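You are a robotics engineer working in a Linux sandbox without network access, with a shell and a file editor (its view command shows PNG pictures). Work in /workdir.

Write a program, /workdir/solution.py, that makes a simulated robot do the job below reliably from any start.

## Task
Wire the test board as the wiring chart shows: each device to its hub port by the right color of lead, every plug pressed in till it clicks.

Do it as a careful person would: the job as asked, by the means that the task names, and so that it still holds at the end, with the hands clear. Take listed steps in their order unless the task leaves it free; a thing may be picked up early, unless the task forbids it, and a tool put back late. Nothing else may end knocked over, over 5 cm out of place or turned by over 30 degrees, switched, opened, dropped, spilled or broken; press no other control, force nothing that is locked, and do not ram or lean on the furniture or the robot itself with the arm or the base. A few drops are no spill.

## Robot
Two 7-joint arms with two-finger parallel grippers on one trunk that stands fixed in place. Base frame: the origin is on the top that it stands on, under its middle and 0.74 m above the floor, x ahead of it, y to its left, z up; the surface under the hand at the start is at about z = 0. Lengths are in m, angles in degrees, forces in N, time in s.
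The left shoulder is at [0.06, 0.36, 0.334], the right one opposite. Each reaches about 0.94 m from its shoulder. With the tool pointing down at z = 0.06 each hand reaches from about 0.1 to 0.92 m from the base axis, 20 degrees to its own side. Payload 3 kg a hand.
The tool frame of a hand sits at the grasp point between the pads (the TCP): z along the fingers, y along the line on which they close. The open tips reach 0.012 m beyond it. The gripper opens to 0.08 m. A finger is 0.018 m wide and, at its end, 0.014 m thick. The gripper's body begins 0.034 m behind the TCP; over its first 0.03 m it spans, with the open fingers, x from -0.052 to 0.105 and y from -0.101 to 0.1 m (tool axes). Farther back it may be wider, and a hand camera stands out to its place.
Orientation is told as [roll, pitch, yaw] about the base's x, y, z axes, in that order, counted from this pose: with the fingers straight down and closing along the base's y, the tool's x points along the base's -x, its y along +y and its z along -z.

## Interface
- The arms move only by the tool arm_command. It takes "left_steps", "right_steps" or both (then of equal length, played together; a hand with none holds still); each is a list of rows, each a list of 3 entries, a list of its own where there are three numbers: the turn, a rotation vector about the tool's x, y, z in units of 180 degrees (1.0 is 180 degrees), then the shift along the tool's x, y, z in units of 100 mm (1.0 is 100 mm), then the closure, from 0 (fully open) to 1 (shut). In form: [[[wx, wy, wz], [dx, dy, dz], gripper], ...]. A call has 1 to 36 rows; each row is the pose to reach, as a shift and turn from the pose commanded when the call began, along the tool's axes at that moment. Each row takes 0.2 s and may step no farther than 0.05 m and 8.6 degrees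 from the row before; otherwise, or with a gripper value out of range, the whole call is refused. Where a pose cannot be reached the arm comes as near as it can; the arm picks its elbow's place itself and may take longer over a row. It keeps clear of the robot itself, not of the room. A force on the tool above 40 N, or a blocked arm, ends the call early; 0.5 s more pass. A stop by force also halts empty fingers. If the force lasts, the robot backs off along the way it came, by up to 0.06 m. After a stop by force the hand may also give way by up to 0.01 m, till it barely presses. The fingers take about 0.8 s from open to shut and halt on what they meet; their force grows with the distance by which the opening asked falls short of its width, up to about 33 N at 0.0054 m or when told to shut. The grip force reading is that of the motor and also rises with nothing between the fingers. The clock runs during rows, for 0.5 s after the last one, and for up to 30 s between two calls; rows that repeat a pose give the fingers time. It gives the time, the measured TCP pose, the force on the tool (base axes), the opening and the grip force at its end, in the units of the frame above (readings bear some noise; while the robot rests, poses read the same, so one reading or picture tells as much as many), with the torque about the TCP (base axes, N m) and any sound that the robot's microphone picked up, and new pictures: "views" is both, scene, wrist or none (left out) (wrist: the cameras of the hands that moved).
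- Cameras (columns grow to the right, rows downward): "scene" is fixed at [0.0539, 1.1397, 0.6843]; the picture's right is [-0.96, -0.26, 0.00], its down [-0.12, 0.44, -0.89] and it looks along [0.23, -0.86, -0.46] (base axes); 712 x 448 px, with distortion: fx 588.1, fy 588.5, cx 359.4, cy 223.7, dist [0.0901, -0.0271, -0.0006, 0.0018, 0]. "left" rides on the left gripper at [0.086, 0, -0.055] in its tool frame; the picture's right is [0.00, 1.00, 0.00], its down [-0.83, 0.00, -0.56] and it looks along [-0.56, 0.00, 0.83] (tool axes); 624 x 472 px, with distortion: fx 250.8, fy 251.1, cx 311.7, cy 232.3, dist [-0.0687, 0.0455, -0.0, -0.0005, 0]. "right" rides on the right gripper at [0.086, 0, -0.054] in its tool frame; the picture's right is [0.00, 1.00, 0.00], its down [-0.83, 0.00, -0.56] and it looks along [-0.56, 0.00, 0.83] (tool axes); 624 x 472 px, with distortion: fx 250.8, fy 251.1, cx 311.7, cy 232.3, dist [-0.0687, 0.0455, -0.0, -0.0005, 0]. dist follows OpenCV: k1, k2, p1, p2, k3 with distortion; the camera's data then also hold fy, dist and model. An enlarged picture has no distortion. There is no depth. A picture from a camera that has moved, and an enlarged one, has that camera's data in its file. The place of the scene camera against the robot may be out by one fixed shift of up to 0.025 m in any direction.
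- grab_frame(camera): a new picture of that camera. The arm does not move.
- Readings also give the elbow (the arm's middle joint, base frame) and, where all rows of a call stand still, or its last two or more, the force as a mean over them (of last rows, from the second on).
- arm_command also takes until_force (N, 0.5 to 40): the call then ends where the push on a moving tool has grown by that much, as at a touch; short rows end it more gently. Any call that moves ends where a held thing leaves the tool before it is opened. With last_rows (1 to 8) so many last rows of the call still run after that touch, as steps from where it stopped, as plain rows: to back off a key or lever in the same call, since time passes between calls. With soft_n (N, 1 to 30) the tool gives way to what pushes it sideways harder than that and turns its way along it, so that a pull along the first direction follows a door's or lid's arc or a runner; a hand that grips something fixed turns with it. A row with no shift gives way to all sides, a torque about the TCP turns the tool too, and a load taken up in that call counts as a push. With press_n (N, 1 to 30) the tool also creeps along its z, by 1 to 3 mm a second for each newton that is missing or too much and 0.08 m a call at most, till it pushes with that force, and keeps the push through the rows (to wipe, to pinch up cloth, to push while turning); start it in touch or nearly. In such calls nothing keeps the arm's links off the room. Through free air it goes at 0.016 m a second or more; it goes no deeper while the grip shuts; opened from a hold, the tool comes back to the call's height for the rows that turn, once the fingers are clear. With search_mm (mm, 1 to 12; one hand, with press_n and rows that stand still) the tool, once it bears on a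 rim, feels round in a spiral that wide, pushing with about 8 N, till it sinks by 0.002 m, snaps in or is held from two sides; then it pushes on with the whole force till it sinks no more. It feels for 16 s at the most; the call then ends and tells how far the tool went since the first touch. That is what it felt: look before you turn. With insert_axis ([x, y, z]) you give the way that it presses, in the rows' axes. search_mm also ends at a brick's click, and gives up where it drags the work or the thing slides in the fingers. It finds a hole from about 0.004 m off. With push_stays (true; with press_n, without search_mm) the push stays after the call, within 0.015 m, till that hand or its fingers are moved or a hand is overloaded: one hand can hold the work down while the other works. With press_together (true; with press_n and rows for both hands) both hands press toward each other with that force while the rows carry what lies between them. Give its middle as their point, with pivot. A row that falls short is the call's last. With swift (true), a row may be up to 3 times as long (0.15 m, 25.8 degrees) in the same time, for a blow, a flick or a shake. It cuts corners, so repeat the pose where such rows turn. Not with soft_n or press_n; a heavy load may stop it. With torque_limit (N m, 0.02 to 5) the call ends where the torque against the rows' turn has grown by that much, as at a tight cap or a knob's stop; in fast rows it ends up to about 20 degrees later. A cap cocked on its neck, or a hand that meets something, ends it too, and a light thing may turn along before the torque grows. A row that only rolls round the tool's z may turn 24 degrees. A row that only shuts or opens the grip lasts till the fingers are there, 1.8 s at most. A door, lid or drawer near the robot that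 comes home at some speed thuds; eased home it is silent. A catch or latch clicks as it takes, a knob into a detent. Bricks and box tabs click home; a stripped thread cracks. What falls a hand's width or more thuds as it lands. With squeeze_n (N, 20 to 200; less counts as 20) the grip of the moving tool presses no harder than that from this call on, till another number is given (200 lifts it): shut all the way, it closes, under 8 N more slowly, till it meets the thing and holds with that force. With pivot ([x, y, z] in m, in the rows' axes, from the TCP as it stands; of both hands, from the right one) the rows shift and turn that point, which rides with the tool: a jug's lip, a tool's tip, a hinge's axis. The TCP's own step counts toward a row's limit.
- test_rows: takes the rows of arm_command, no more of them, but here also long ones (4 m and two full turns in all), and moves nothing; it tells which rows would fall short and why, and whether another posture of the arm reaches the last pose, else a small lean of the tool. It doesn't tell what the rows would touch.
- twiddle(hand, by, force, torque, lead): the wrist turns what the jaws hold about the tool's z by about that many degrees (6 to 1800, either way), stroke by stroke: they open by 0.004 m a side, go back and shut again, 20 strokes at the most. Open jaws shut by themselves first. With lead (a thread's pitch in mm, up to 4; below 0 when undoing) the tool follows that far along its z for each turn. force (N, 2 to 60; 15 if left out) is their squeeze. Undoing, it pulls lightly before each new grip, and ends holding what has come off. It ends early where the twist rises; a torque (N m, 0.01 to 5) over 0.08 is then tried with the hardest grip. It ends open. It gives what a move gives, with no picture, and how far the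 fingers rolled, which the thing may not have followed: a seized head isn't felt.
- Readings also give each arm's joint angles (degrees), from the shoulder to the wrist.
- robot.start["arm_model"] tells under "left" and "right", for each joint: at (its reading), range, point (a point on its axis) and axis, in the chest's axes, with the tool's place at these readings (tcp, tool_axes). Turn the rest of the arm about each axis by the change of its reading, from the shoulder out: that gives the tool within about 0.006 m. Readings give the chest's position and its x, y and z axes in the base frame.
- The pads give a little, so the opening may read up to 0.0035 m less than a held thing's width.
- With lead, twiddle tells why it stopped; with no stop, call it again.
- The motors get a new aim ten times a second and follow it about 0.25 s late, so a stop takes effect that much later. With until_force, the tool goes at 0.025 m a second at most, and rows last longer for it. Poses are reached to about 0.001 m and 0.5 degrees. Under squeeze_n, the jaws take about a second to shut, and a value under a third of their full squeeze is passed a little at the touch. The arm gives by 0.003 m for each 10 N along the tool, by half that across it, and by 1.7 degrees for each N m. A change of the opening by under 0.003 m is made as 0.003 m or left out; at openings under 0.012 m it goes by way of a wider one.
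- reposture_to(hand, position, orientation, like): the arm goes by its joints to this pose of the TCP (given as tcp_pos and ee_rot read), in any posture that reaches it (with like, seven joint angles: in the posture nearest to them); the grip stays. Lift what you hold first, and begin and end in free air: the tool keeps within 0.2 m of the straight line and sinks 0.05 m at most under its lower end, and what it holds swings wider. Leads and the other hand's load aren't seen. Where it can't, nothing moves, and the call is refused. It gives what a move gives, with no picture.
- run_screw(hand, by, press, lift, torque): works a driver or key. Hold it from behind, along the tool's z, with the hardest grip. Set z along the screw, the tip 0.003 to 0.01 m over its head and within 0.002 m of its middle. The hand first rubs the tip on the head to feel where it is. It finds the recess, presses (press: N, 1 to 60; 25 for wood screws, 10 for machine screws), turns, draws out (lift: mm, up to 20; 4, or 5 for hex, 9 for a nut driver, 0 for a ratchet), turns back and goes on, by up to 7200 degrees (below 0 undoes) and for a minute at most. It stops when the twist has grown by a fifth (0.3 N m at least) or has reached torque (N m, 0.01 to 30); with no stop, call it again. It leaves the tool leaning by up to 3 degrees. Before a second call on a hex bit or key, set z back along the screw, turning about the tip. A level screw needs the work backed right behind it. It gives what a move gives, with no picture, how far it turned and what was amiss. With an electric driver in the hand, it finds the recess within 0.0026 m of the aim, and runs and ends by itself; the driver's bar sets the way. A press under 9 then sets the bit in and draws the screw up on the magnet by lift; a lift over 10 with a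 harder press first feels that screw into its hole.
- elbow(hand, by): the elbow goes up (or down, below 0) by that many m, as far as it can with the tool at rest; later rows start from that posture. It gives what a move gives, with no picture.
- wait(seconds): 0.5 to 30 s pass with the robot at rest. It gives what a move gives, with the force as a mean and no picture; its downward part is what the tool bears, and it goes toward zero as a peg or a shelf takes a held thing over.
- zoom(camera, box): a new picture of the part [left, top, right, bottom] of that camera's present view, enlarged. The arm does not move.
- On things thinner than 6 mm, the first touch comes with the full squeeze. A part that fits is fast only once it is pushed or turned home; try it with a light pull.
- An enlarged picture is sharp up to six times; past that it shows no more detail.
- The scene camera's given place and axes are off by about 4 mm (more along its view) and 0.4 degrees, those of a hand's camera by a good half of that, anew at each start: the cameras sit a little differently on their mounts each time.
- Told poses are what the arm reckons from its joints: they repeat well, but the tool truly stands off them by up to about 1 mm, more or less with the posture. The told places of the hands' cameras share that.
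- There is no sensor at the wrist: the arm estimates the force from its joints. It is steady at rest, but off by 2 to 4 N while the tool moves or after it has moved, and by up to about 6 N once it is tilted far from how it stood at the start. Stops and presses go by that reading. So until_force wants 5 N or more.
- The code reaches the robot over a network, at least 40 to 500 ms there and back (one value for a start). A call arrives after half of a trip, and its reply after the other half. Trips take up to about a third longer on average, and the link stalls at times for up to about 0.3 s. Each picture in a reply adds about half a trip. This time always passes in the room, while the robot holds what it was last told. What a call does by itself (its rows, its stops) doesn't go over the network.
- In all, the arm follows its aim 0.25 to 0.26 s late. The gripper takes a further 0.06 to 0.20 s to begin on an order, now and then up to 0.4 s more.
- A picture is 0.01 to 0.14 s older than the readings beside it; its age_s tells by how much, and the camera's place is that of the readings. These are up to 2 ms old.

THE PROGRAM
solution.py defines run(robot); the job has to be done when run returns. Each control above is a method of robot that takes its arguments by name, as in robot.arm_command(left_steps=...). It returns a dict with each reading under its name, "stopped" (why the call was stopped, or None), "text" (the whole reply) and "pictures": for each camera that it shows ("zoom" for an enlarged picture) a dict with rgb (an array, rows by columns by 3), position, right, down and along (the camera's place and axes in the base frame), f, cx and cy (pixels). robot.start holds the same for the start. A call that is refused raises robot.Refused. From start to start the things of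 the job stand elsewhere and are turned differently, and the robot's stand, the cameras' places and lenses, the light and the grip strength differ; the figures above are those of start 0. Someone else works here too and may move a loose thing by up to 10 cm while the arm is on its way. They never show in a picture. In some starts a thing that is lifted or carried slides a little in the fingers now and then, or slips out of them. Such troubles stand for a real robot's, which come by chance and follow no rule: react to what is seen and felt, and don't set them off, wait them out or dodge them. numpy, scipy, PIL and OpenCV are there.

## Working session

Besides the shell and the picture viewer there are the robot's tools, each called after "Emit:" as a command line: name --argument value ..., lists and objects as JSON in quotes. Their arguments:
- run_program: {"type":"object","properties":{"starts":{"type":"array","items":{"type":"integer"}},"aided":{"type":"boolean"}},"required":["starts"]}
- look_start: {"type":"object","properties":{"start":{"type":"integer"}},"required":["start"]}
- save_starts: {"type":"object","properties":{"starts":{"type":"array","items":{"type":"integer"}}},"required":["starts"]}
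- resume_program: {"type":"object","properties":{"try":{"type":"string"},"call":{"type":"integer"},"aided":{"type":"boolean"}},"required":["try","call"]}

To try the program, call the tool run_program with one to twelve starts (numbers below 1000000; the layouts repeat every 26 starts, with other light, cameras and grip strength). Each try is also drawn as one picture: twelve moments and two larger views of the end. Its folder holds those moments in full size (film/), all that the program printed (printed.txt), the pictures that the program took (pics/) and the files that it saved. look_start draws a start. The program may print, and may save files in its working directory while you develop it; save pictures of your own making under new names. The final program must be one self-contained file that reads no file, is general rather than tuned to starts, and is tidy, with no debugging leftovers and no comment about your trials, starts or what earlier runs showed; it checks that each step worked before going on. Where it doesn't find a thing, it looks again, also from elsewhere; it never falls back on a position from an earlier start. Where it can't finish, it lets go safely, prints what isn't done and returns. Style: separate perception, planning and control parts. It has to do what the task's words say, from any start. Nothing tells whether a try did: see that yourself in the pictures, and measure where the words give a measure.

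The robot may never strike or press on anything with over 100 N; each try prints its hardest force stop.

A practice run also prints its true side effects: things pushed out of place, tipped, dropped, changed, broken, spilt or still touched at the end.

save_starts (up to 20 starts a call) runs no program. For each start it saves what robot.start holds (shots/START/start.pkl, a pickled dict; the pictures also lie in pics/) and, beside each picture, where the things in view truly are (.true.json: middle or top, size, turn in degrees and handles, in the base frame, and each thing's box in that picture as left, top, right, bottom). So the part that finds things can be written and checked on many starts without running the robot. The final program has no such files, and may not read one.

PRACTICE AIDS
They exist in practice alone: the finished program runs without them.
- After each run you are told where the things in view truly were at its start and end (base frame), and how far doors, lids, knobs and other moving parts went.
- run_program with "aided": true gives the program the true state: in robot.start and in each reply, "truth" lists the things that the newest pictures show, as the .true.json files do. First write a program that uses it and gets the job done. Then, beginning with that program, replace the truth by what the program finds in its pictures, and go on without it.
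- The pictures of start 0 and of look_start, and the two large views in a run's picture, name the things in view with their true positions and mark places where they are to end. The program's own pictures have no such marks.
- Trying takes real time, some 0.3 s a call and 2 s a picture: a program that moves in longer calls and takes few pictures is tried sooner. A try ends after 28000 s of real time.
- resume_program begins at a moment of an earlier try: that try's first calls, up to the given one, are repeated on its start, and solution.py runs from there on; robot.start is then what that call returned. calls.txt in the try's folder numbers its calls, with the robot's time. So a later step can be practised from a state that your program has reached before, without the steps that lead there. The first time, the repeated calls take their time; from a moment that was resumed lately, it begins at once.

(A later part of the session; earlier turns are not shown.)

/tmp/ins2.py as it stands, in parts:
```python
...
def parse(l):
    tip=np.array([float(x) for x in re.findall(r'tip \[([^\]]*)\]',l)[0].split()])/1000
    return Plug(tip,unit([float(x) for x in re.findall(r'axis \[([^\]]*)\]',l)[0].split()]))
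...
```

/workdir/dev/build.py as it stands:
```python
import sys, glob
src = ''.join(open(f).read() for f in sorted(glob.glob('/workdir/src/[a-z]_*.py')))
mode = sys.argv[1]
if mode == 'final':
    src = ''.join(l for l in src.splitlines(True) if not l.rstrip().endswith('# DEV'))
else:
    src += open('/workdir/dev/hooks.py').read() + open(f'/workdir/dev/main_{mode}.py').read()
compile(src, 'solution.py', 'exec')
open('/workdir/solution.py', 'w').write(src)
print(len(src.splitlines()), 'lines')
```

```bash
cd /workdir && python3 dev/build.py final && cat > /tmp/lint.py <<'EOF'
import ast,re,builtins,collections
src=open('/workdir/solution.py').read(); t=ast.parse(src)
names=collections.Counter(re.findall(r'[A-Za-z_]\w*',src))
defs=[]
for n in ast.walk(t):
    if isinstance(n,(ast.FunctionDef,ast.ClassDef)): defs.append(n.name)
    if isinstance(n,ast.Name) and isinstance(n.ctx,ast.Store): defs.append(n.id)
    if isinstance(n,ast.Attribute) and isinstance(n.ctx,ast.Store): defs.append(n.attr)
    if isinstance(n,ast.arg): defs.append(n.arg)
    if isinstance(n,ast.alias): defs.append(n.asname or n.name)
print('once:',sorted({d for d in defs if names[d]==1}))
used={n.id for n in ast.walk(t) if isinstance(n,ast.Name) and isinstance(n.ctx,ast.Load)}
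print('undefined:',used-set(defs)-set(dir(builtins))-{'trouble','refusal'})
for f in ast.walk(t):
    if isinstance(f,ast.FunctionDef):
        st={n.id for n in ast.walk(f) if isinstance(n,ast.Name) and isinstance(n.ctx,ast.Store)}|{a.arg for a in f.args.args}
        ld={n.id for n in ast.walk(f) if isinstance(n,ast.Name) and isinstance(n.ctx,ast.Load)}
        if st-ld-{'_','self'}: print('unused in',f.name,st-ld-{'_','self'})
for i,l in enumerate(src.split('\n'),1):
    if len(l)>120: print(i,len(l),l.strip()[:60])
print([w for w in ('dev_','DEV','open(','pickle','truth','start 0','trial') if w in src])
EOF
python3 /tmp/lint.py
```

```text
2242 lines
once: []
undefined: set()
unused in sweep {'hole'}
517 123 pixels = picture.project(np.vstack([plug.at(front) + front_r
620 121 moved = pose_of(turn(tool[:3, 1], pitch), tool[:3, 3] + slid
666 126 alike = {"red": (Board.KNOBS[0], Board.KNOBS[2]), "yellow": 
678 125 level = fit_plug([(picture, tint)], Plug(middle + BODY_MIDDL
691 125 return all(np.linalg.norm(other.at(np.linspace(0, 0.07, 15))
706 134 bench.cables[colour] = np.vstack([cable[bench.has_room_for(c
747 124 LINKS = ((0, 0.333, 0), (0, 0, -90), (0, 0.316, 90), (0.0825
754 121 FOREARM = ((3, -0.08, 0.08, 0, 0.06), (4, 0, 0, -0.23, 0.06)
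772 123 self.centres = self.SHAPE[:, 1:4] * np.where(np.isin(self.SH
799 124 most = max(max(np.degrees(np.linalg.norm(spin)) / degrees, n
912 126 return on_top & (gap_between(balls(flat(points), 0)[:, None]
950 121 firm = np.vstack([self.POST, balls(self.bins, 0.025)] + [sel
1006 130 return position + rotation @ self.plug.at(PLUG_LENGTH) + 0.0
1068 124 near, far = (flat(extreme(plugs, key=lambda plug: np.linalg.
1105 121 def reaches(self, hand, poses, costs, standoff=0.0, least=0.
1114 130 ready, reached = arm.solve(poses[index] @ (standoff if np.nd
1119 133 return [Reach(hand, poses[index[i]], joints[i], ready[i], co
1134 128 stretch = np.zeros(len(path)) if load is None or load.anchor
1139 127 return (np.linalg.norm(np.diff(tool, axis=0), axis=1).sum() 
1158 146 return self.corners(hand, path, np.clip(0.4 * self.clearance
1168 125 off = np.linalg.norm(arm.balls(np.linspace(path[first], path
1187 121 room = np.min(box_distance(unplace(pose, obstacles[:, :3]), 
1189 126 options.append((cost + 4 * snags + max(1 - room / 0.004, 0) 
1219 133 openings = [(WIDE + extra, 0, 0)] + [(NARROW + extra, aside,
1234 130 return sum(2 + 3 * (np.degrees(np.linalg.norm(spin)) < degre
1300 143 options.append((8 * max(1 - free / 0.008, 0) ** 2 - swept - 
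1302 122 poses = np.array([shifted(seat, shift + (PIN_LENGTH + 0.002)
1324 136 poses = [pose_of(axes_from(-heading(yaw + skew), -UP), besid
1346 131 poses = np.array([shifted(last, lift * [aside, aside, up]) f
1352 131 room = min(*(gap_between(shapes, other).min() for other in s
1394 137 lacks = (90 * (0.09 - bench.clearance(spots)), 100 * (0.06 -
1410 124 costs = self.crowding(spots) + 4 * np.maximum(1 - self.bench
1412 126 return self.reaches(hand, poses[best], [costs[i] + self.bad_
1448 135 is_alone = not np.any((along < 0.012) & (aside > 0.009) & (a
1453 122 poses.append(pose_of(rotation, flat(middle) + 0.001 * UP - r
1460 125 shifts = np.array([length * heading(yaw) for length, yaw in 
1469 137 costs = (pinching.cost / 2 + 5 * np.linalg.norm(shifts, axis
1470 140 + crowdings.max(axis=0) / 4 + 200 * np.maximum(0.055 - parti
1473 129 path, reached = arm.solve(np.vstack([poses, [backed_off(pose
1536 125 return self.rows(hand, [(np.zeros(3), shift) for shift in np
1558 121 self.call("reposture_to", hand=hand, position=pose[:3, 3].to
1621 129 return np.abs(joints - self.rig.joints(hand)).max() < 8 and 
1678 125 return self.go_and_look(hand, pose_of(turn([0, 1, 0], 15) @ 
1715 127 poses = [pose_of(turn(UP, side * yaw) @ TOOL_DOWN, flat(boar
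1773 122 plug = min(self.bench.loose[colour], key=lambda seen: np.lin
1802 129 fits = [fit_plug(views, Plug(plug.at(back), plug.axis), UP, 
2070 123 cable = cable_at_hole(picture, self.bench, hole, self.wire.c
2112 122 for grasp in self.planner.insertions(hand, hole, toward, sta
['DEV']
```

```bash
cd /workdir && wc -l src/*.py && python3 dev/build.py final && python3 /tmp/lint.py | head -80
```

```text
   103 src/a_head.py
   109 src/b_things.py
   525 src/c_perception.py
   215 src/d_planning.py
   526 src/e_planner.py
   787 src/f_control.py
  2265 total
2242 lines
once: []
undefined: set()
unused in sweep {'hole'}
517 123 pixels = picture.project(np.vstack([plug.at(front) + front_r
620 121 moved = pose_of(turn(tool[:3, 1], pitch), tool[:3, 3] + slid
666 126 alike = {"red": (Board.KNOBS[0], Board.KNOBS[2]), "yellow": 
678 125 level = fit_plug([(picture, tint)], Plug(middle + BODY_MIDDL
691 125 return all(np.linalg.norm(other.at(np.linspace(0, 0.07, 15))
706 134 bench.cables[colour] = np.vstack([cable[bench.has_room_for(c
747 124 LINKS = ((0, 0.333, 0), (0, 0, -90), (0, 0.316, 90), (0.0825
754 121 FOREARM = ((3, -0.08, 0.08, 0, 0.06), (4, 0, 0, -0.23, 0.06)
772 123 self.centres = self.SHAPE[:, 1:4] * np.where(np.isin(self.SH
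799 124 most = max(max(np.degrees(np.linalg.norm(spin)) / degrees, n
912 126 return on_top & (gap_between(balls(flat(points), 0)[:, None]
950 121 firm = np.vstack([self.POST, balls(self.bins, 0.025)] + [sel
1006 130 return position + rotation @ self.plug.at(PLUG_LENGTH) + 0.0
1068 124 near, far = (flat(extreme(plugs, key=lambda plug: np.linalg.
1105 121 def reaches(self, hand, poses, costs, standoff=0.0, least=0.
1114 130 ready, reached = arm.solve(poses[index] @ (standoff if np.nd
1119 133 return [Reach(hand, poses[index[i]], joints[i], ready[i], co
1134 128 stretch = np.zeros(len(path)) if load is None or load.anchor
1139 127 return (np.linalg.norm(np.diff(tool, axis=0), axis=1).sum() 
1158 146 return self.corners(hand, path, np.clip(0.4 * self.clearance
1168 125 off = np.linalg.norm(arm.balls(np.linspace(path[first], path
1187 121 room = np.min(box_distance(unplace(pose, obstacles[:, :3]), 
1189 126 options.append((cost + 4 * snags + max(1 - room / 0.004, 0) 
1219 133 openings = [(WIDE + extra, 0, 0)] + [(NARROW + extra, aside,
1234 130 return sum(2 + 3 * (np.degrees(np.linalg.norm(spin)) < degre
1300 143 options.append((8 * max(1 - free / 0.008, 0) ** 2 - swept - 
1302 122 poses = np.array([shifted(seat, shift + (PIN_LENGTH + 0.002)
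1324 136 poses = [pose_of(axes_from(-heading(yaw + skew), -UP), besid
1346 131 poses = np.array([shifted(last, lift * [aside, aside, up]) f
1352 131 room = min(*(gap_between(shapes, other).min() for other in s
1394 137 lacks = (90 * (0.09 - bench.clearance(spots)), 100 * (0.06 -
1410 124 costs = self.crowding(spots) + 4 * np.maximum(1 - self.bench
1412 126 return self.reaches(hand, poses[best], [costs[i] + self.bad_
1448 135 is_alone = not np.any((along < 0.012) & (aside > 0.009) & (a
1453 122 poses.append(pose_of(rotation, flat(middle) + 0.001 * UP - r
1460 125 shifts = np.array([length * heading(yaw) for length, yaw in 
1469 137 costs = (pinching.cost / 2 + 5 * np.linalg.norm(shifts, axis
1470 140 + crowdings.max(axis=0) / 4 + 200 * np.maximum(0.055 - parti
1473 129 path, reached = arm.solve(np.vstack([poses, [backed_off(pose
1536 125 return self.rows(hand, [(np.zeros(3), shift) for shift in np
1558 121 self.call("reposture_to", hand=hand, position=pose[:3, 3].to
1621 129 return np.abs(joints - self.rig.joints(hand)).max() < 8 and 
1678 125 return self.go_and_look(hand, pose_of(turn([0, 1, 0], 15) @ 
1715 127 poses = [pose_of(turn(UP, side * yaw) @ TOOL_DOWN, flat(boar
1773 122 plug = min(self.bench.loose[colour], key=lambda seen: np.lin
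1802 129 fits = [fit_plug(views, Plug(plug.at(back), plug.axis), UP, 
2070 123 cable = cable_at_hole(picture, self.bench, hole, self.wire.c
2112 122 for grasp in self.planner.insertions(hand, hole, toward, sta
['DEV']
```

```bash
cd /workdir && cat src/a_head.py src/b_things.py
```

```text
"""Wire the test board as its wiring chart shows.

The plugs lie flat and the sockets face up.  So one hand picks a plug up by its nut, and the
other takes it over from behind and stands it upright.  The first hand then catches the lead's
other plug, which hangs below, and minds it while the upright one is pressed in till it clicks.
That second plug is handed over and pressed in the same way.

Lengths are in m, angles in degrees, all in the base frame unless said otherwise.
"""
from contextlib import suppress
from copy import copy
from dataclasses import dataclass, replace
from itertools import product

import cv2
import numpy as np
from scipy.optimize import least_squares, linear_sum_assignment
from scipy.spatial.transform import Rotation

HANDS = ("left", "right")
OTHER = {"left": "right", "right": "left"}
SIDEWAYS, UP = np.array([1.0, 0.0, 0.0]), np.array([0.0, 0.0, 1.0])
TOOL_DOWN = np.diag([-1.0, 1.0, -1.0])


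class Trouble(Exception):
    """A step did not work out."""


def unit(v):
    v = np.asarray(v, float)
    return v / np.maximum(np.linalg.norm(v, axis=-1, keepdims=True), 1e-12)


def flat(v):
    return np.asarray(v, float) * [1, 1, 0]


def heading(degrees):
    return np.array([np.cos(np.radians(degrees)), np.sin(np.radians(degrees)), 0.0])


def angle_between(a, b):
    return np.degrees(np.arccos(np.clip(np.sum(unit(a) * unit(b), axis=-1), -1, 1)))


def turn(axis, degrees):
    return Rotation.from_rotvec(unit(axis) * np.radians(degrees)).as_matrix()


def roll_pitch_yaw(rotation):
    """Turns about x, y and z that make up a rotation; sound also at a pitch of 90 degrees."""
    yaw = np.degrees(np.arctan2(rotation[1, 0], rotation[0, 0]))
    rest = turn(UP, -yaw) @ rotation
    roll, pitch = np.degrees([np.arctan2(-rest[1, 2], rest[1, 1]), np.arctan2(-rest[2, 0], rest[0, 0])])
    return [float(roll), float(pitch), float(yaw)]


def pose_of(rotation, position):
    pose = np.eye(4)
    pose[:3, :3], pose[:3, 3] = rotation, position
    return pose


def axes_from(z, x):
    """The rotation with this z axis whose x axis is as near to x as it can be."""
    z = unit(z)
    x = unit(np.asarray(x, float) - np.dot(x, z) * z)
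    return np.column_stack([x, np.cross(z, x), z])


def place(pose, points):
    return np.asarray(points, float) @ pose[:3, :3].T + pose[:3, 3]


def unplace(pose, points):
    return (np.asarray(points, float) - pose[:3, 3]) @ pose[:3, :3]


def shifted(pose, shift):
    return pose_of(pose[:3, :3], pose[:3, 3] + shift)


def backed_off(pose, distance):
    return shifted(pose, -distance * pose[:3, 2])


def pose_step(a, b):
    """Rotation vector (rad) and shift that lead from pose a to pose b, in a's axes."""
    return Rotation.from_matrix(a[:3, :3].T @ b[:3, :3]).as_rotvec(), unplace(a, b[:3, 3])


def box_grid(low, high, spacing):
    """Points that fill a box, its faces included."""
    ticks = [np.linspace(a, b, int(np.ceil((b - a) / spacing - 1e-6)) + 1) for a, b in zip(low, high)]
    return np.stack(np.meshgrid(*ticks, indexing="ij"), -1).reshape(-1, 3)


def balls(centres, radius):
    centres = np.reshape(centres, (-1, 3))
    return np.column_stack([centres, np.broadcast_to(radius, len(centres))])


# ======================================================================================
# The things of the job
# ======================================================================================

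LEAD_HUES = {"red": 2, "yellow": 49, "green": 136, "blue": 221, "purple": 268}
HUB_HUE, SENSOR_HUE = 30, 180
CABLE_RADIUS = 0.002
CABLE_LENGTH = 0.29

# A plug from its tip backward: (from, to, radius there, radius here, coloured).
PLUG_PARTS = (
    (0.0020, 0.0105, 0.0043, 0.0043, False),
    (0.0105, 0.0200, 0.0070, 0.0070, False),
    (0.0200, 0.0395, 0.0070, 0.0070, True),
    (0.0395, 0.0430, 0.0070, 0.0043, True),
    (0.0430, 0.0530, 0.0043, 0.0027, True),
    (0.0530, 0.0620, CABLE_RADIUS, CABLE_RADIUS, True),
)
PIN_LENGTH, BODY_MIDDLE, PLUG_LENGTH, PLUG_RADIUS = 0.0105, 0.031, 0.053, 0.0075


@dataclass
class Plug:
    tip: np.ndarray
    axis: np.ndarray  # from the cable toward the tip
    match: float = 0.0  # how well the pictures agree with this pose, 0 to 1

    def at(self, behind_tip):
        return self.tip - np.multiply.outer(behind_tip, self.axis)

    @property
    def middle(self):
        return self.at(BODY_MIDDLE)

    def placed(self, pose):
        return Plug(place(pose, self.tip), pose[:3, :3] @ self.axis, self.match)

    def seen_from(self, pose):
        return self.placed(np.linalg.inv(pose))

    def outline(self):
        corners = box_grid([-0.008, -0.008, -PLUG_LENGTH], [0.008, 0.008, 0.0], 1)
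        return place(pose_of(axes_from(self.axis, np.roll(self.axis, 1) * [1, -1, 1] + 0.1), self.tip), corners)

    def balls(self):
        return balls(self.at(np.array([0.005, 0.016, 0.026, 0.036, 0.048])), [0.005, 0.008, 0.008, 0.008, 0.005])


class Board:
    """Its frame lies on the hub's face amid the ports: x toward the devices, y toward port 1."""

    FACE_HEIGHT = 0.034
    HUB_SIZE = (0.046, 0.206)
    PORTS = np.array([[0.0, 0.032 * (2.5 - i), 0.0] for i in range(6)])
    SOCKETS = np.array([[0.072, 0.08 * (2 - i), 0.0] for i in range(5)])
    RING_RADII = (0.0095, 0.0065)
    PLATE = ((-0.041, -0.206, -0.034), (0.15, 0.206, -0.028))
    HUB = ((-0.032, -0.103, -0.028), (0.015, 0.103, 0.0))
    DEVICES = tuple(((0.041, y - 0.028, -0.028), (0.142, y + 0.028, 0.0)) for y in SOCKETS[:, 1])
    BLOCKS = (PLATE, HUB) + DEVICES
    KNOBS = tuple(((0.118 - r, y - r, 0.0), (0.118 + r, y + r, h)) for y, r, h in
                  zip(SOCKETS[:, 1], (0.019, 0.018, 0.011, 0.014, 0.018), (0.022, 0.038, 0.022, 0.030, 0.014)))

    def __init__(self, origin, yaw):
        self.yaw = yaw
        self.pose = pose_of(turn(UP, yaw), origin)
        self.holes = place(self.pose, np.vstack([self.PORTS, self.SOCKETS]))
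        self.middle = place(self.pose, [0.04, 0.0, 0.0])

    def device_hole(self, device):
        return len(self.PORTS) + device

    def holes_of(self, wire):
        return [wire.port, self.device_hole(wire.device)]

    def outlines(self, boxes):
        return [place(self.pose, list(product(*zip(low, high)))) for low, high in boxes]


class Chart:
    """Its frame lies on the table under its middle: x away from the reader, y to the left."""

    HALF_WIDTH, HALF_DEPTH, HEIGHT, LEAN = 0.21, 0.098, 0.265, 0.58
    BAR = ((-0.1425, 0.084), (0.1425, 0.122))
    PORT_DOTS = tuple((0.046 * (2.5 - i), 0.1127) for i in range(6))
    DEVICE_DOTS = tuple((0.0757 * (2 - i), 0.1973) for i in range(5))

    def __init__(self, x, y, yaw):
        self.pose = pose_of(turn(UP, yaw), [x, y, 0.0])

    def on_face(self, points):
        y, z = np.reshape(points, (-1, 2)).T
        return place(self.pose, np.column_stack([self.LEAN * z - 0.0985, y, z]))

    def outline(self):
        foot = place(self.pose, [[self.HALF_DEPTH, side * self.HALF_WIDTH, 0.0] for side in (-1, 1)])
        face = self.on_face(list(product((-self.HALF_WIDTH, self.HALF_WIDTH), (0.0, self.HEIGHT))))
        return np.vstack([face, foot])


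@dataclass
class Wire:
    colour: str
    device: int
    port: int
    effort: int = 0  # grows with each step spent on it, and faster with failed ones
    drags: int = 0  # how often its lead was drawn to a better place
```

```bash
cd /workdir && cat src/c_perception.py | head -300
```

```text
# ======================================================================================
# Perception
# ======================================================================================

class Picture:
    """A camera picture with its geometry.

    `mount` corrects the camera's told pose; `blockers` are balls that may block its view.
    """

    def __init__(self, data, gains=(1.0, 1.0, 1.0), mount=np.eye(4), blockers=np.zeros((0, 4))):
        self.blockers = blockers
        self.rgb = data["rgb"].astype(np.float32) * np.float32(gains)
        told = Rotation.from_matrix(np.column_stack([data["right"], data["down"], data["along"]]))
        self.told_pose = pose_of(told.as_matrix(), data["position"])
        self.pose = self.told_pose @ mount
        self.focal = np.array([data["f"], data.get("fy", data["f"])])
        self.centre = np.array([data["cx"], data["cy"]])
        self.distortion = np.array(data.get("dist", np.zeros(5)), float)
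        self.size = np.array(self.rgb.shape[1::-1])

    @property
    def position(self):
        return self.pose[:3, 3]

    def seen_from(self, frame):
        """The same picture, with the camera's pose given in another frame."""
        picture = copy(self)
        picture.pose = np.linalg.inv(frame) @ self.pose
        return picture

    def project(self, points, pose=None):
        local = unplace(self.pose if pose is None else pose, points)
        x, y = np.moveaxis(np.clip(local[..., :2] / np.maximum(local[..., 2:], 1e-3), -3, 3), -1, 0)
        k1, k2, p1, p2, k3 = self.distortion
        r2 = x * x + y * y
        radial = 1 + r2 * (k1 + r2 * (k2 + r2 * k3))
        return np.stack([x * radial + 2 * p1 * x * y + p2 * (r2 + 2 * x * x),
                         y * radial + 2 * p2 * x * y + p1 * (r2 + 2 * y * y)], -1) * self.focal + self.centre

    def shows(self, points, border=0):
        pixels = self.project(points)
        return np.all((pixels >= border) & (pixels <= self.size - 1 - border), axis=-1)

    def sees(self, points, border=15):
        """Whether points are in the picture, with nothing of the robot in front of them."""
        sight, centres = np.reshape(points, (-1, 3)) - self.position, self.blockers[:, :3] - self.position
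        shares = np.clip(sight @ centres.T / np.sum(sight * sight, axis=1, keepdims=True), 0, 1)
        misses = np.linalg.norm(shares[..., None] * sight[:, None] - centres, axis=-1)
        return self.shows(points, border) & np.all(misses > self.blockers[:, 3], axis=1)

    def undistorted(self, pixels):
        """Where the pixels' rays pass the plane one unit in front of the camera."""
        matrix = np.array([[self.focal[0], 0, self.centre[0]], [0, self.focal[1], self.centre[1]], [0, 0, 1]])
        return cv2.undistortPoints(np.reshape(pixels, (-1, 1, 2)).astype(float), matrix, self.distortion)[:, 0]

    def rays(self, pixels):
        ideal = self.undistorted(pixels)
        return unit(np.column_stack([ideal, np.ones(len(ideal))])) @ self.pose[:3, :3].T

    def on_level(self, pixels, height):
        rays = self.rays(pixels)
        return self.position + rays * ((height - self.position[2]) / np.minimum(rays[:, 2:], -1e-3))

    def sample(self, image, points):
        """What a per-pixel image holds at a two-dimensional array of points in space."""
        pixels = self.project(points).astype(np.float32)
        return cv2.remap(image, pixels, None, cv2.INTER_LINEAR, borderValue=0)

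    def without(self, image, outlines, margin=2):
        """The image with the convex bodies around these point sets blanked out."""
        image, (rows, columns) = image.copy(), np.nonzero(image)
        if len(rows) == 0:
            return image
        ideal, shares = self.undistorted(np.column_stack([columns, rows])), np.linspace(0, 1, 41)[:, None, None, None]
        for points in outlines:
            edges = unplace(self.pose, (shares * points[:, None] + (1 - shares) * points[None]).reshape(-1, 3))
            edges = edges[edges[:, 2] > 0.005]
            if len(np.unique(edges.round(4), axis=0)) > 2:
                hidden = depth_inside(convex_outline(edges[:, :2] / edges[:, 2:]), ideal) > -margin / self.focal[0]
                image[rows[hidden], columns[hidden]] = 0
        return image

    def tint(self, hue, tolerance=20):
        """How strongly each pixel has this hue: its chroma, or 0 for another hue or for grey."""
        found, saturation, value = cv2.split(cv2.cvtColor(self.rgb, cv2.COLOR_RGB2HSV))
        off = np.abs((found - hue + 180) % 360 - 180)
        gate = np.clip((tolerance - off) / 5, 0, 1) * np.clip((saturation - 0.12) / 0.1, 0, 1)
        return (saturation * value * gate).astype(np.float32)

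    def lead_tint(self, colour):
        warm = colour in ("red", "yellow")  # these lie close to the hues of the hub and of the room
        dark = colour in ("green", "purple")
        return self.tint(LEAD_HUES[colour], 14 if warm else 23) * (1.3 if dark else 1.0)


def convex_outline(points):
    return points[cv2.convexHull(np.float32(points), returnPoints=False)[:, 0]]


def depth_inside(outline, points):
    """How far points of a plane lie inside a convex outline; negative outside."""
    edges = np.roll(outline, -1, axis=0) - outline
    inward = unit(edges[:, ::-1] * [-1, 1])
    return np.min(points @ inward.T - np.sum(outline * inward, axis=1), axis=1)


def level_grid(centre, half_size, step):
    """A level square of points; rows run along x and columns along y."""
    xs, ys = (np.arange(-round(half / step), round(half / step) + 1) * step for half in np.broadcast_to(half_size, 2))
    return np.stack(np.meshgrid(xs, ys, [0.0], indexing="ij"), -1)[:, :, 0] + centre


def blobs(mask, least_area):
    count, labels, stats, _ = cv2.connectedComponentsWithStats(mask.astype(np.uint8))
    return [labels == i for i in range(1, count) if stats[i, cv2.CC_STAT_AREA] >= least_area]


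def opened(mask, width):
    disc = cv2.getStructuringElement(cv2.MORPH_ELLIPSE, (width, width))
    return cv2.morphologyEx(mask.astype(np.uint8), cv2.MORPH_OPEN, disc)


def white_balance(picture):
    """Channel gains that make the bench top grey and give it a brightness of 80."""
    grid = level_grid([0.3, 0.0, 0.0], (0.2, 0.5), 0.01)
    colours = picture.sample(picture.rgb, grid)[picture.shows(grid, 2)]
    return 80 / np.maximum(np.median(colours, axis=0), 1)


def orange_bars(picture, height):
    """Long orange things, taken to lie at this height: middle, direction, length and width."""
    bars = []
    mask = cv2.morphologyEx(np.uint8(picture.tint(HUB_HUE, 12) > 70), cv2.MORPH_CLOSE, np.ones((5, 5)))
    for blob in blobs(opened(mask, 3), 150):
        outline = max(cv2.findContours(blob.astype(np.uint8), cv2.RETR_EXTERNAL, cv2.CHAIN_APPROX_NONE)[0], key=len)
        points = picture.on_level(outline, height)
        middle, (length, width), direction = cv2.minAreaRect(np.float32(points[:, :2] * 1000))
        if length < width:
            length, width, direction = width, length, direction + 90
        bars.append((np.append(np.array(middle) / 1000, height), direction, length / 1000, width / 1000))
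    return bars


def find_board(picture):
    """The board's rough pose, from the orange hub and the teal sensor beside it."""
    teal = picture.tint(SENSOR_HUE, 18)
    for middle, direction, length, width in orange_bars(picture, Board.FACE_HEIGHT):
        if abs(length - Board.HUB_SIZE[1]) > 0.03 or abs(width - Board.HUB_SIZE[0]) > 0.025:
            continue
        for yaw in (direction - 90, direction + 90):
            board = Board(middle + 0.0085 * heading(yaw), (yaw + 180) % 360 - 180)
            face = place(board.pose, level_grid([0.09, 0.0, 0.0], (0.03, 0.02), 0.004))
            if np.mean(picture.sample(teal, face) > 25) > 0.4:
                return board
    return None


def ring_response(picture, centre, reach, step):
    """How much like a socket's metal ring the picture looks, on a grid around centre."""
    rim = Board.RING_RADII[0] + 0.003
    radius = np.linalg.norm(level_grid(np.zeros(3), rim, step), axis=-1)
    grid = level_grid(centre, reach + rim, step)
    patch = picture.sample(picture.rgb, grid)
    response = 0
    for ring in Board.RING_RADII:
        offset = (radius - ring) / 0.0006
        kernel = offset * np.exp(-offset ** 2 / 2) / np.maximum(radius, step)
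        kernel = np.where(kernel > 0, kernel / kernel[kernel > 0].sum(), -kernel / kernel[kernel < 0].sum())
        response = response + np.linalg.norm(cv2.filter2D(patch, -1, kernel.astype(np.float32)), axis=-1)
    cut = len(radius) // 2
    return response[cut:-cut, cut:-cut], grid[cut:-cut, cut:-cut]


def find_rings(picture, board, reach=0.014):
    """The pixels of the sockets that the picture shows clearly, by their number on the board."""
    step, found = 0.0004, {}
    for hole, centre in enumerate(board.holes):
        if not picture.shows(centre, 20):
            continue
        response, grid = ring_response(picture, centre, reach, step)
        row, column = np.unravel_index(np.argmax(response), response.shape)
        if min(row, column) == 0 or max(row, column) == len(response) - 1 or response[row, column] < 60:
            continue
        point = grid[row, column].copy()
        for axis, (a, b, c) in enumerate((response[row - 1:row + 2, column], response[row, column - 1:column + 2])):
            point[axis] += step * (a - c) / (2 * (a - 2 * b + c) - 1e-9)
        found[hole] = picture.project(point)
    return found


def calibrate(sightings, board):
    """Fit the board's pose and one camera's mount to rings seen from several poses.

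    Returns the board, the mount and the misses of the rings, in pixels.
    """
    def unpack(x):
        mount = pose_of(Rotation.from_rotvec(x[4:7]).as_matrix(), x[7:])
        return Board(x[:3], np.degrees(x[3])), mount

    def misses(x):
        fitted, mount = unpack(x)
        return np.vstack([picture.project(fitted.holes[list(rings)], picture.told_pose @ mount) - list(rings.values())
                          for picture, rings in sightings])

    def residuals(x):
        errors = misses(x).ravel() / 0.4
        expected = np.r_[(x[2] - Board.FACE_HEIGHT) / 0.0005, x[4:7] / 0.004, x[7:] / 0.002]
        return np.r_[errors / (1 + (errors / 2) ** 2) ** 0.375, expected]

    start = np.r_[board.pose[:3, 3], np.radians(board.yaw), np.zeros(6)]
    x = least_squares(residuals, start, x_scale=0.001).x
    return (*unpack(x), np.linalg.norm(misses(x), axis=1))


def find_chart(picture):
    """The chart's pose, from the hub that is drawn on it."""
    (y0, z0), (y1, z1) = Chart.BAR
    orange = cv2.GaussianBlur(np.clip(picture.tint(HUB_HUE, 12) / 80, 0, 1), (0, 0), 1.0)
    face = np.stack(np.meshgrid(np.arange(y0 - 0.02, y1 + 0.02, 0.003), np.arange(z0 - 0.012, z1 + 0.012, 0.002)), -1)
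    inside = np.all((face > [y0, z0]) & (face < [y1, z1]), axis=-1)

    def mismatch(x):
        return (picture.sample(orange, Chart(*x).on_face(face).reshape(*inside.shape, 3)) - inside).ravel()

    for middle, direction, length, _ in orange_bars(picture, (z0 + z1) / 2):
        if abs(length - (y1 - y0)) > 0.04:
            continue
        yaw = direction + 90 if heading(direction + 90) @ (middle - picture.position) > 0 else direction - 90
        x = np.append((middle - Chart(0, 0, yaw).on_face([0, (z0 + z1) / 2])[0])[:2], yaw)
        for _ in range(8):
            steps = np.diag([0.001, 0.001, 0.3])
            slopes = np.column_stack([(mismatch(x + step) - mismatch(x - step)) / 2 for step in steps])
            x = x - steps @ np.clip(np.linalg.lstsq(slopes, mismatch(x), rcond=None)[0], -4, 4)
        if np.mean(mismatch(x) ** 2) < 0.2:
            return Chart(*x)
    return None


def read_chart(picture, chart):
    """The wires that the chart asks for: each colour has one dot on a device and one on a port."""
    spot = np.array(list(product((-0.002, 0.0, 0.002), repeat=2)))
    tints = [picture.lead_tint(colour) for colour in LEAD_HUES]
    places = []
    for dots in (Chart.DEVICE_DOTS, Chart.PORT_DOTS):
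        points = np.array([chart.on_face(spot + dot) for dot in dots])
        strength = np.array([np.minimum(picture.sample(tint, points), 50).mean(axis=1) for tint in tints])
        colours, chosen = linear_sum_assignment(-strength)
        if strength[colours, chosen].min() < 20:
            return None
        places.append(chosen)
    return [Wire(colour, int(device), int(port)) for colour, device, port in zip(LEAD_HUES, *places)]


def find_bins(picture, hidden):
    """Points on the rims of the parts bins: red things that are far bigger than a plug."""
    grid = level_grid([0.4, 0.0, 0.06], (0.4, 0.7), 0.002)
    red = picture.sample(picture.without(picture.lead_tint("red"), hidden), grid) > 40
    rims = np.vstack([np.zeros((0, 3))] + [grid[blob] for blob in blobs(opened(red, 5), 300)])
    return np.unique(np.round(rims / 0.02), axis=0) * 0.02


def plug_template(yaw, step):
    """A plug seen from above, for matching: coloured body and boot, none of it on nut and pin."""
    grid = level_grid(np.zeros(3), 0.034, step)
    behind, aside = BODY_MIDDLE - grid @ heading(yaw), np.abs(grid @ heading(yaw + 90))
    radius = np.interp(behind, [0.0195, 0.02, 0.0395, 0.043, 0.053, 0.062, 0.0625],
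                       [-1, 0.007, 0.007, 0.0045, 0.003, 0.0015, -1])
    body = aside < radius
    around = (aside > np.maximum(radius, -0.003) + 0.002) & (aside < 0.014) & (behind > 0.008) & (behind < 0.056)
    return ((body * 1.0 - around * 0.7) / body.sum()).astype(np.float32)


def spot_plugs(picture, tint, centre, half_size, height=PLUG_RADIUS):
    """Plug-shaped patches in a tint image, taken to lie level at this height; the best first."""
    step, reach = 0.001, 50
    grid = level_grid([centre[0], centre[1], height], np.add(half_size, reach * step), step)
    top = np.clip(picture.sample(tint, grid) / 45 - 0.3, 0, 1)
    yaws = np.arange(0, 360, 15)
    templates = [plug_template(yaw, step) for yaw in yaws]
    found = []
    for blob in blobs(opened(top > 0.6, 9), 60):
        cells = np.argwhere(blob)
        if len(cells) > 2500:
            continue
        window = tuple(slice(max(low - reach, 0), high + reach) for low, high in zip(cells.min(0), cells.max(0)))
        scores = np.array([cv2.filter2D(top[window], -1, template) for template in templates]) * blob[window]
        while scores.max() > 0.45:
            k, row, column = np.unravel_index(np.argmax(scores), scores.shape)
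            middle = grid[window][row, column]
            found.append(Plug(middle + BODY_MIDDLE * heading(yaws[k]), heading(yaws[k]), float(scores.max())))
            scores[:, np.linalg.norm(grid[window] - middle, axis=-1) < 0.014] = 0
    return sorted(found, key=lambda plug: -plug.match)


def plug_outlines(picture, plug):
    """The outline of each part of a plug in the picture, the farthest part first."""
    side = axes_from(plug.axis, picture.position - plug.middle + 1e-6)
    angles = np.linspace(0, 2 * np.pi, 16, endpoint=False)
    circle = np.column_stack([np.cos(angles), np.sin(angles)]) @ side[:, :2].T * 1.01
```

```bash
cd /workdir && cat src/c_perception.py | tail -n +301
```

```text
    camera = (plug.tip - picture.position) @ plug.axis
    outlines = []
    for front, back, front_radius, back_radius, coloured in sorted(
            PLUG_PARTS, key=lambda part: -max(part[0] - camera, camera - part[1])):
        pixels = picture.project(np.vstack([plug.at(front) + front_radius * circle, plug.at(back) + back_radius * circle]))
        outlines.append((convex_outline(pixels), coloured))
    return outlines


def plug_cover(picture, plug, pixels, blur):
    """The share of each pixel that the plug's coloured part would fill."""
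    inside = np.full(len(pixels), -np.inf)
    for outline, coloured in plug_outlines(picture, plug):
        depth = depth_inside(outline, pixels)
        inside = np.maximum(inside, depth) if coloured else np.minimum(inside, -depth)
    return 0.5 + 0.5 * np.tanh(0.8 * inside / blur)


def plug_evidence(picture, tint, plug, blur_width):
    """Pixels around a plug's expected place, how coloured they are, and the blur in pixels."""
    scale = picture.focal[0] / unplace(picture.pose, plug.middle)[2]
    blur, margin = max(blur_width * scale, 0.7), (0.003 + 2 * blur_width) * scale
    ends = picture.project(plug.at(np.array([0.014, 0.050])))
    pad = PLUG_RADIUS * scale * 1.3 + margin
    low, high = np.maximum(ends.min(0) - pad, 0), np.minimum(ends.max(0) + pad, picture.size - 1)
    stride = max(int(0.0007 * scale), 1)
    pixels = np.mgrid[int(low[0]):int(high[0]):stride, int(low[1]):int(high[1]):stride].reshape(2, -1).T
    if len(pixels) < 50:
        return None
    ahead = Plug(plug.tip + 0.002 * plug.axis, plug.axis)
    near = np.max([depth_inside(outline, pixels) for outline, _ in plug_outlines(picture, ahead)], axis=0) > -margin
    cable = unit(ends[1] - ends[0])
    pixels = pixels[near & ((pixels - ends[1]) @ cable < margin + PLUG_RADIUS * scale * abs(
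        unit(plug.middle - picture.position) @ plug.axis))]
    inside = plug_cover(picture, plug, pixels, blur) > 0.6
    if inside.sum() < 10:
        return None
    level = max(np.percentile(tint[pixels[inside, 1], pixels[inside, 0]], 60), 20)
    share = cv2.GaussianBlur(np.clip(tint / (0.7 * level), 0, 1), (0, 0), max(blur * blur - 0.5, 0.01) ** 0.5)
    return pixels, share[pixels[:, 1], pixels[:, 0]], blur


def fit_plug(views, guess, side, spread, anchor=None):
    """Fit a plug's pose to (picture, tint) pairs.

    The pose is expected to differ from `anchor` (or the guess) by about `spread`: shifts along
    `side`, across it and along the plug, then tilts toward `side` and across it.
    """
    anchor = anchor or guess
    frame = axes_from(anchor.axis, side)
    sizes = np.array([0.001, 0.001, 0.001, 3.0, 3.0])
    spread = np.asarray(spread, float) / sizes

    def plug_at(x):
        axis = unit(frame @ np.append(np.radians(x[3:] * sizes[3:]), 1))
        return Plug(anchor.middle + frame @ (x[:3] * sizes[:3]) + BODY_MIDDLE * axis, axis)

    def errors(x, evidence):
        plug = plug_at(x)
        return [plug_cover(picture, plug, pixels, blur) - share for picture, (pixels, share, blur) in evidence]

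    lean = guess.axis @ frame
    x = np.r_[(guess.middle - anchor.middle) @ frame, np.degrees(lean[:2] / max(lean[2], 0.3))] / sizes
    for blur_width, rounds in ((0.002, 4), (0.001, 3), (0.0005, 4)):
        evidence = [(picture, plug_evidence(picture, tint, plug_at(x), blur_width)) for picture, tint in views]
        if any(seen is None for _, seen in evidence):
            return Plug(guess.tip, guess.axis, 0.0)
        for _ in range(rounds):
            now = errors(x, evidence)
            weights = np.concatenate([np.sqrt(3000 / len(e) / (1 + (e / 0.35) ** 2)) for e in now])
            now = np.concatenate(now)
            slopes = np.column_stack([(np.concatenate(errors(x + 0.1 * e, evidence)) - now) / 0.1 for e in np.eye(5)])
            system = np.vstack([slopes * weights[:, None], np.diag(1 / spread), 0.3 * np.eye(5)])
            target = np.r_[now * weights, x / spread, np.zeros(5)]
            x = x - np.clip(np.linalg.lstsq(system, target, rcond=None)[0], -3, 3)
    plug = plug_at(x)
    overlaps = []
    for picture, (pixels, share, blur) in evidence:
        cover = plug_cover(picture, plug, pixels, blur)
        overlaps.append(np.minimum(cover, share).sum() / np.maximum(cover, share).sum())
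    plug.match = float(min(overlaps))
    return plug


def cable_points(picture, tint, centre, half_size, plugs):
    """Places on the table where a lead of this tint lies, apart from the given plugs."""
    tint = picture.without(tint, [plug.outline() for plug in plugs])
    grid = level_grid([centre[0], centre[1], CABLE_RADIUS], half_size, 0.001)
    points = grid[picture.sample(tint, grid) > 22]
    return flat(np.unique(np.round(points / 0.004), axis=0) * 0.004) + CABLE_RADIUS * UP


def between_pads(plug, grip):
    """A plug in tool axes, once the closing fingers have centred it at `grip` behind its tip."""
    axis = unit(plug.axis * [1, 0, 1])
    return Plug(plug.at(grip) * [1, 0, 1] + grip * axis, axis)


def fit_held_plug(pictures, colour, expected, tool, trusted=False):
    """Fit a plug between the pads: it may have slid and turned in the plane between them.

    One picture tells little about tilt, so a trusted tilt is kept unless the picture is clearly against it.
    """
    views = [(picture, picture.lead_tint(colour)) for picture in pictures]
    side = np.cross(tool[:3, 1], expected.axis)
    best = expected
    for pitch, slide in product((0, -25, 25), (0.0, -0.008, 0.008)):
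        moved = pose_of(turn(tool[:3, 1], pitch), tool[:3, 3] + slide * expected.axis) @ pose_of(np.eye(3), -tool[:3, 3])
        plug = fit_plug(views, expected.placed(moved), side, (0.002, 0.0003, 0.002, 6, 0.5), expected)
        best = plug if best is expected or plug.match > best.match + 0.02 else best
        if best.match > 0.8:
            break
    if best.match < 0.45 and len(pictures) > 1:  # the hand's own camera may see it end-on
        other = fit_held_plug(pictures[1:], colour, expected, tool)
        return other if other.match > 0.65 else best
    if trusted:
        steady = fit_plug(views, expected, side, (0.0002, 0.0003, 0.002, 0.5, 0.5))
        best = steady if steady.match > best.match - 0.035 else best
    if len(pictures) == 1:  # nor does it tell much about the distance from the camera
        ray = unit(best.middle - pictures[0].position)
        best = Plug(best.tip - ray * ((best.middle - expected.middle) @ ray), best.axis, best.match)
    return best


def find_hanging_plug(picture, colour, nut, facing, doubt):
    """A plug that hangs with its nut near this point, seen by a camera that faces it from the side.

    A kinked cable may hold it tilted toward the camera or away.  That is hard to see, so a fit
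    that is tilted by 30 degrees has to match better by `doubt`.
    """
    views = [(picture, 2 * picture.lead_tint(colour))]  # a plug's side gets about half the light that its top does
    wall = pose_of(axes_from(-facing, -UP), nut)
    fits = []
    for depth in (0.0, 0.025, -0.025):
        for spot in spot_plugs(picture.seen_from(wall), views[0][1], np.zeros(3), 0.075, depth)[:3]:
            if spot.axis[0] > 0.3:
                fits.append(fit_plug(views, spot.placed(wall), facing, (0.02, 0.02, 0.02, 0.5, 15)))
        if any(plug.match > 0.8 for plug in fits):
            break
    plumb = max(fits, key=lambda plug: plug.match, default=None)
    if plumb is None:
        return None
    options = [(plumb.match, plumb)]
    for tilt in (-30, -15, 15, 30, 45):
        axis = unit(plumb.axis + np.tan(np.radians(tilt)) * facing)
        plug = fit_plug(views, Plug(plumb.middle + BODY_MIDDLE * axis, axis), facing, (0.02, 0.02, 0.02, 0.5, 15))
        options.append((plug.match - doubt * abs(tilt) / 30, plug))
    score, plug = max(options, key=lambda option: option[0])
    return plug if score > 0.7 else None


def lead_image(bench, picture, colour):
    """The tint of a lead's colour, without the other things that have it too."""
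    alike = {"red": (Board.KNOBS[0], Board.KNOBS[2]), "yellow": (Board.HUB, Board.DEVICES[0], Board.KNOBS[1], Board.KNOBS[3])}
    hidden = bench.board.outlines(alike.get(colour, ())) + [bench.chart.outline()]
    hidden += [bench.seated_plug(hole).outline() for hole in bench.seated if bench.seated[hole] == colour]
    return picture.without(picture.lead_tint(colour), hidden)


def fit_lying_plug(bench, picture, tint, spot):
    """Fit a plug to a patch of the picture: level on whatever is under it, or else propped up."""
    for height in (Board.FACE_HEIGHT, Board.FACE_HEIGHT + Board.PLATE[1][2], 0.0):
        middle = picture.on_level(picture.project(spot.middle), height + PLUG_RADIUS)[0]
        if bench.height_under(middle) > height - 0.001:
            break
    level = fit_plug([(picture, tint)], Plug(middle + BODY_MIDDLE * spot.axis, spot.axis), UP, (0.0002, 0.01, 0.01, 0.5, 20))
    if level.match > 0.7:
        return level
    propped = fit_plug([(picture, tint)], level, UP, (0.003, 0.01, 0.01, 15, 20))
    return propped if propped.match > level.match + 0.1 and min(propped.tip[2], propped.middle[2]) > 0 else level


def note_leads(bench, picture, centre, half_size):
    """Bring what is known of the loose plugs and cables up to date, in a square around centre."""
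    def out_of_sight(points):
        return ~picture.sees(points) | (np.abs(np.reshape(points, (-1, 3)) - centre)[:, :2].max(axis=1) > half_size)

    def is_new(plug, known):
        return all(np.linalg.norm(other.at(np.linspace(0, 0.07, 15)) - plug.middle, axis=1).min() > 0.011 for other in known)

    for colour in LEAD_HUES:
        count = 2 - list(bench.seated.values()).count(colour)
        if count == 0:
            continue
        tint, plugs = lead_image(bench, picture, colour), []
        for spot in spot_plugs(picture, tint, centre, half_size):
            if len(plugs) < count and spot.match > 0.55 and bench.has_room_for(spot.middle) and is_new(spot, plugs):
                plug = fit_lying_plug(bench, picture, tint, spot)
                if plug.match > 0.62 and picture.sees(plug.middle)[0] and is_new(plug, plugs):
                    plugs.append(plug)
        unseen = [plug for plug in bench.loose[colour] if out_of_sight(plug.middle)[0] and is_new(plug, plugs)]
        bench.loose[colour] = (plugs + unseen)[:count]
        cable = cable_points(picture, tint, centre, half_size, bench.loose[colour])
        bench.cables[colour] = np.vstack([cable[bench.has_room_for(cable)], bench.cables[colour][out_of_sight(bench.cables[colour])]])


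def cable_at_hole(picture, bench, hole, colour, held):
    """Where cables seem to lie on a socket or beside it, counted from its middle."""
    grid = level_grid(bench.board.holes[hole] + CABLE_RADIUS * UP, 0.024, 0.001)
    plugs = [bench.seated_plug(seated).outline() for seated in bench.seated] + [held.outline()]
    points = [np.zeros((0, 3))]
    for seen in set(bench.seated.values()) | {colour}:
        if (seen, hole) != ("yellow", bench.board.device_hole(0)):  # that device is yellow itself
            points.append(grid[picture.sample(picture.without(picture.lead_tint(seen), plugs), grid) > 35])
    return flat(np.vstack(points) - bench.board.holes[hole])


def seated_shares(pictures, bench, hole):
    """In each picture that shows the place: how much of a seated plug's body has the colour that it should."""
    body = bench.seated_plug(hole).middle + box_grid([-0.003, -0.003, -0.002], [0.003, 0.003, 0.012], 0.002)
    return [np.mean(picture.sample(picture.lead_tint(bench.seated[hole]), body[None]) > 12)
            for picture in pictures if picture.sees(body, 5).all()]


def vacated_holes(pictures, bench, pops):
    """The holes whose plugs are gone.  For each pop that was heard, one of them is judged more strictly."""
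    shares = {hole: seated_shares(pictures, bench, hole) for hole in bench.seated}
    dev_note("shares", pops, {hole: np.round(seen, 2).tolist() for hole, seen in shares.items()})  # DEV
    holes = sorted((hole for hole in shares if shares[hole]), key=lambda hole: np.mean(shares[hole]))
    return [hole for rank, hole in enumerate(holes) if np.mean(shares[hole]) < (0.6 if rank < pops else 0.35)]


def note_bins(bench, picture):
    rims = find_bins(picture, bench.board.outlines(Board.KNOBS) + [bench.chart.outline()])
    bench.bins = np.unique(np.vstack([bench.bins, rims]), axis=0)
```

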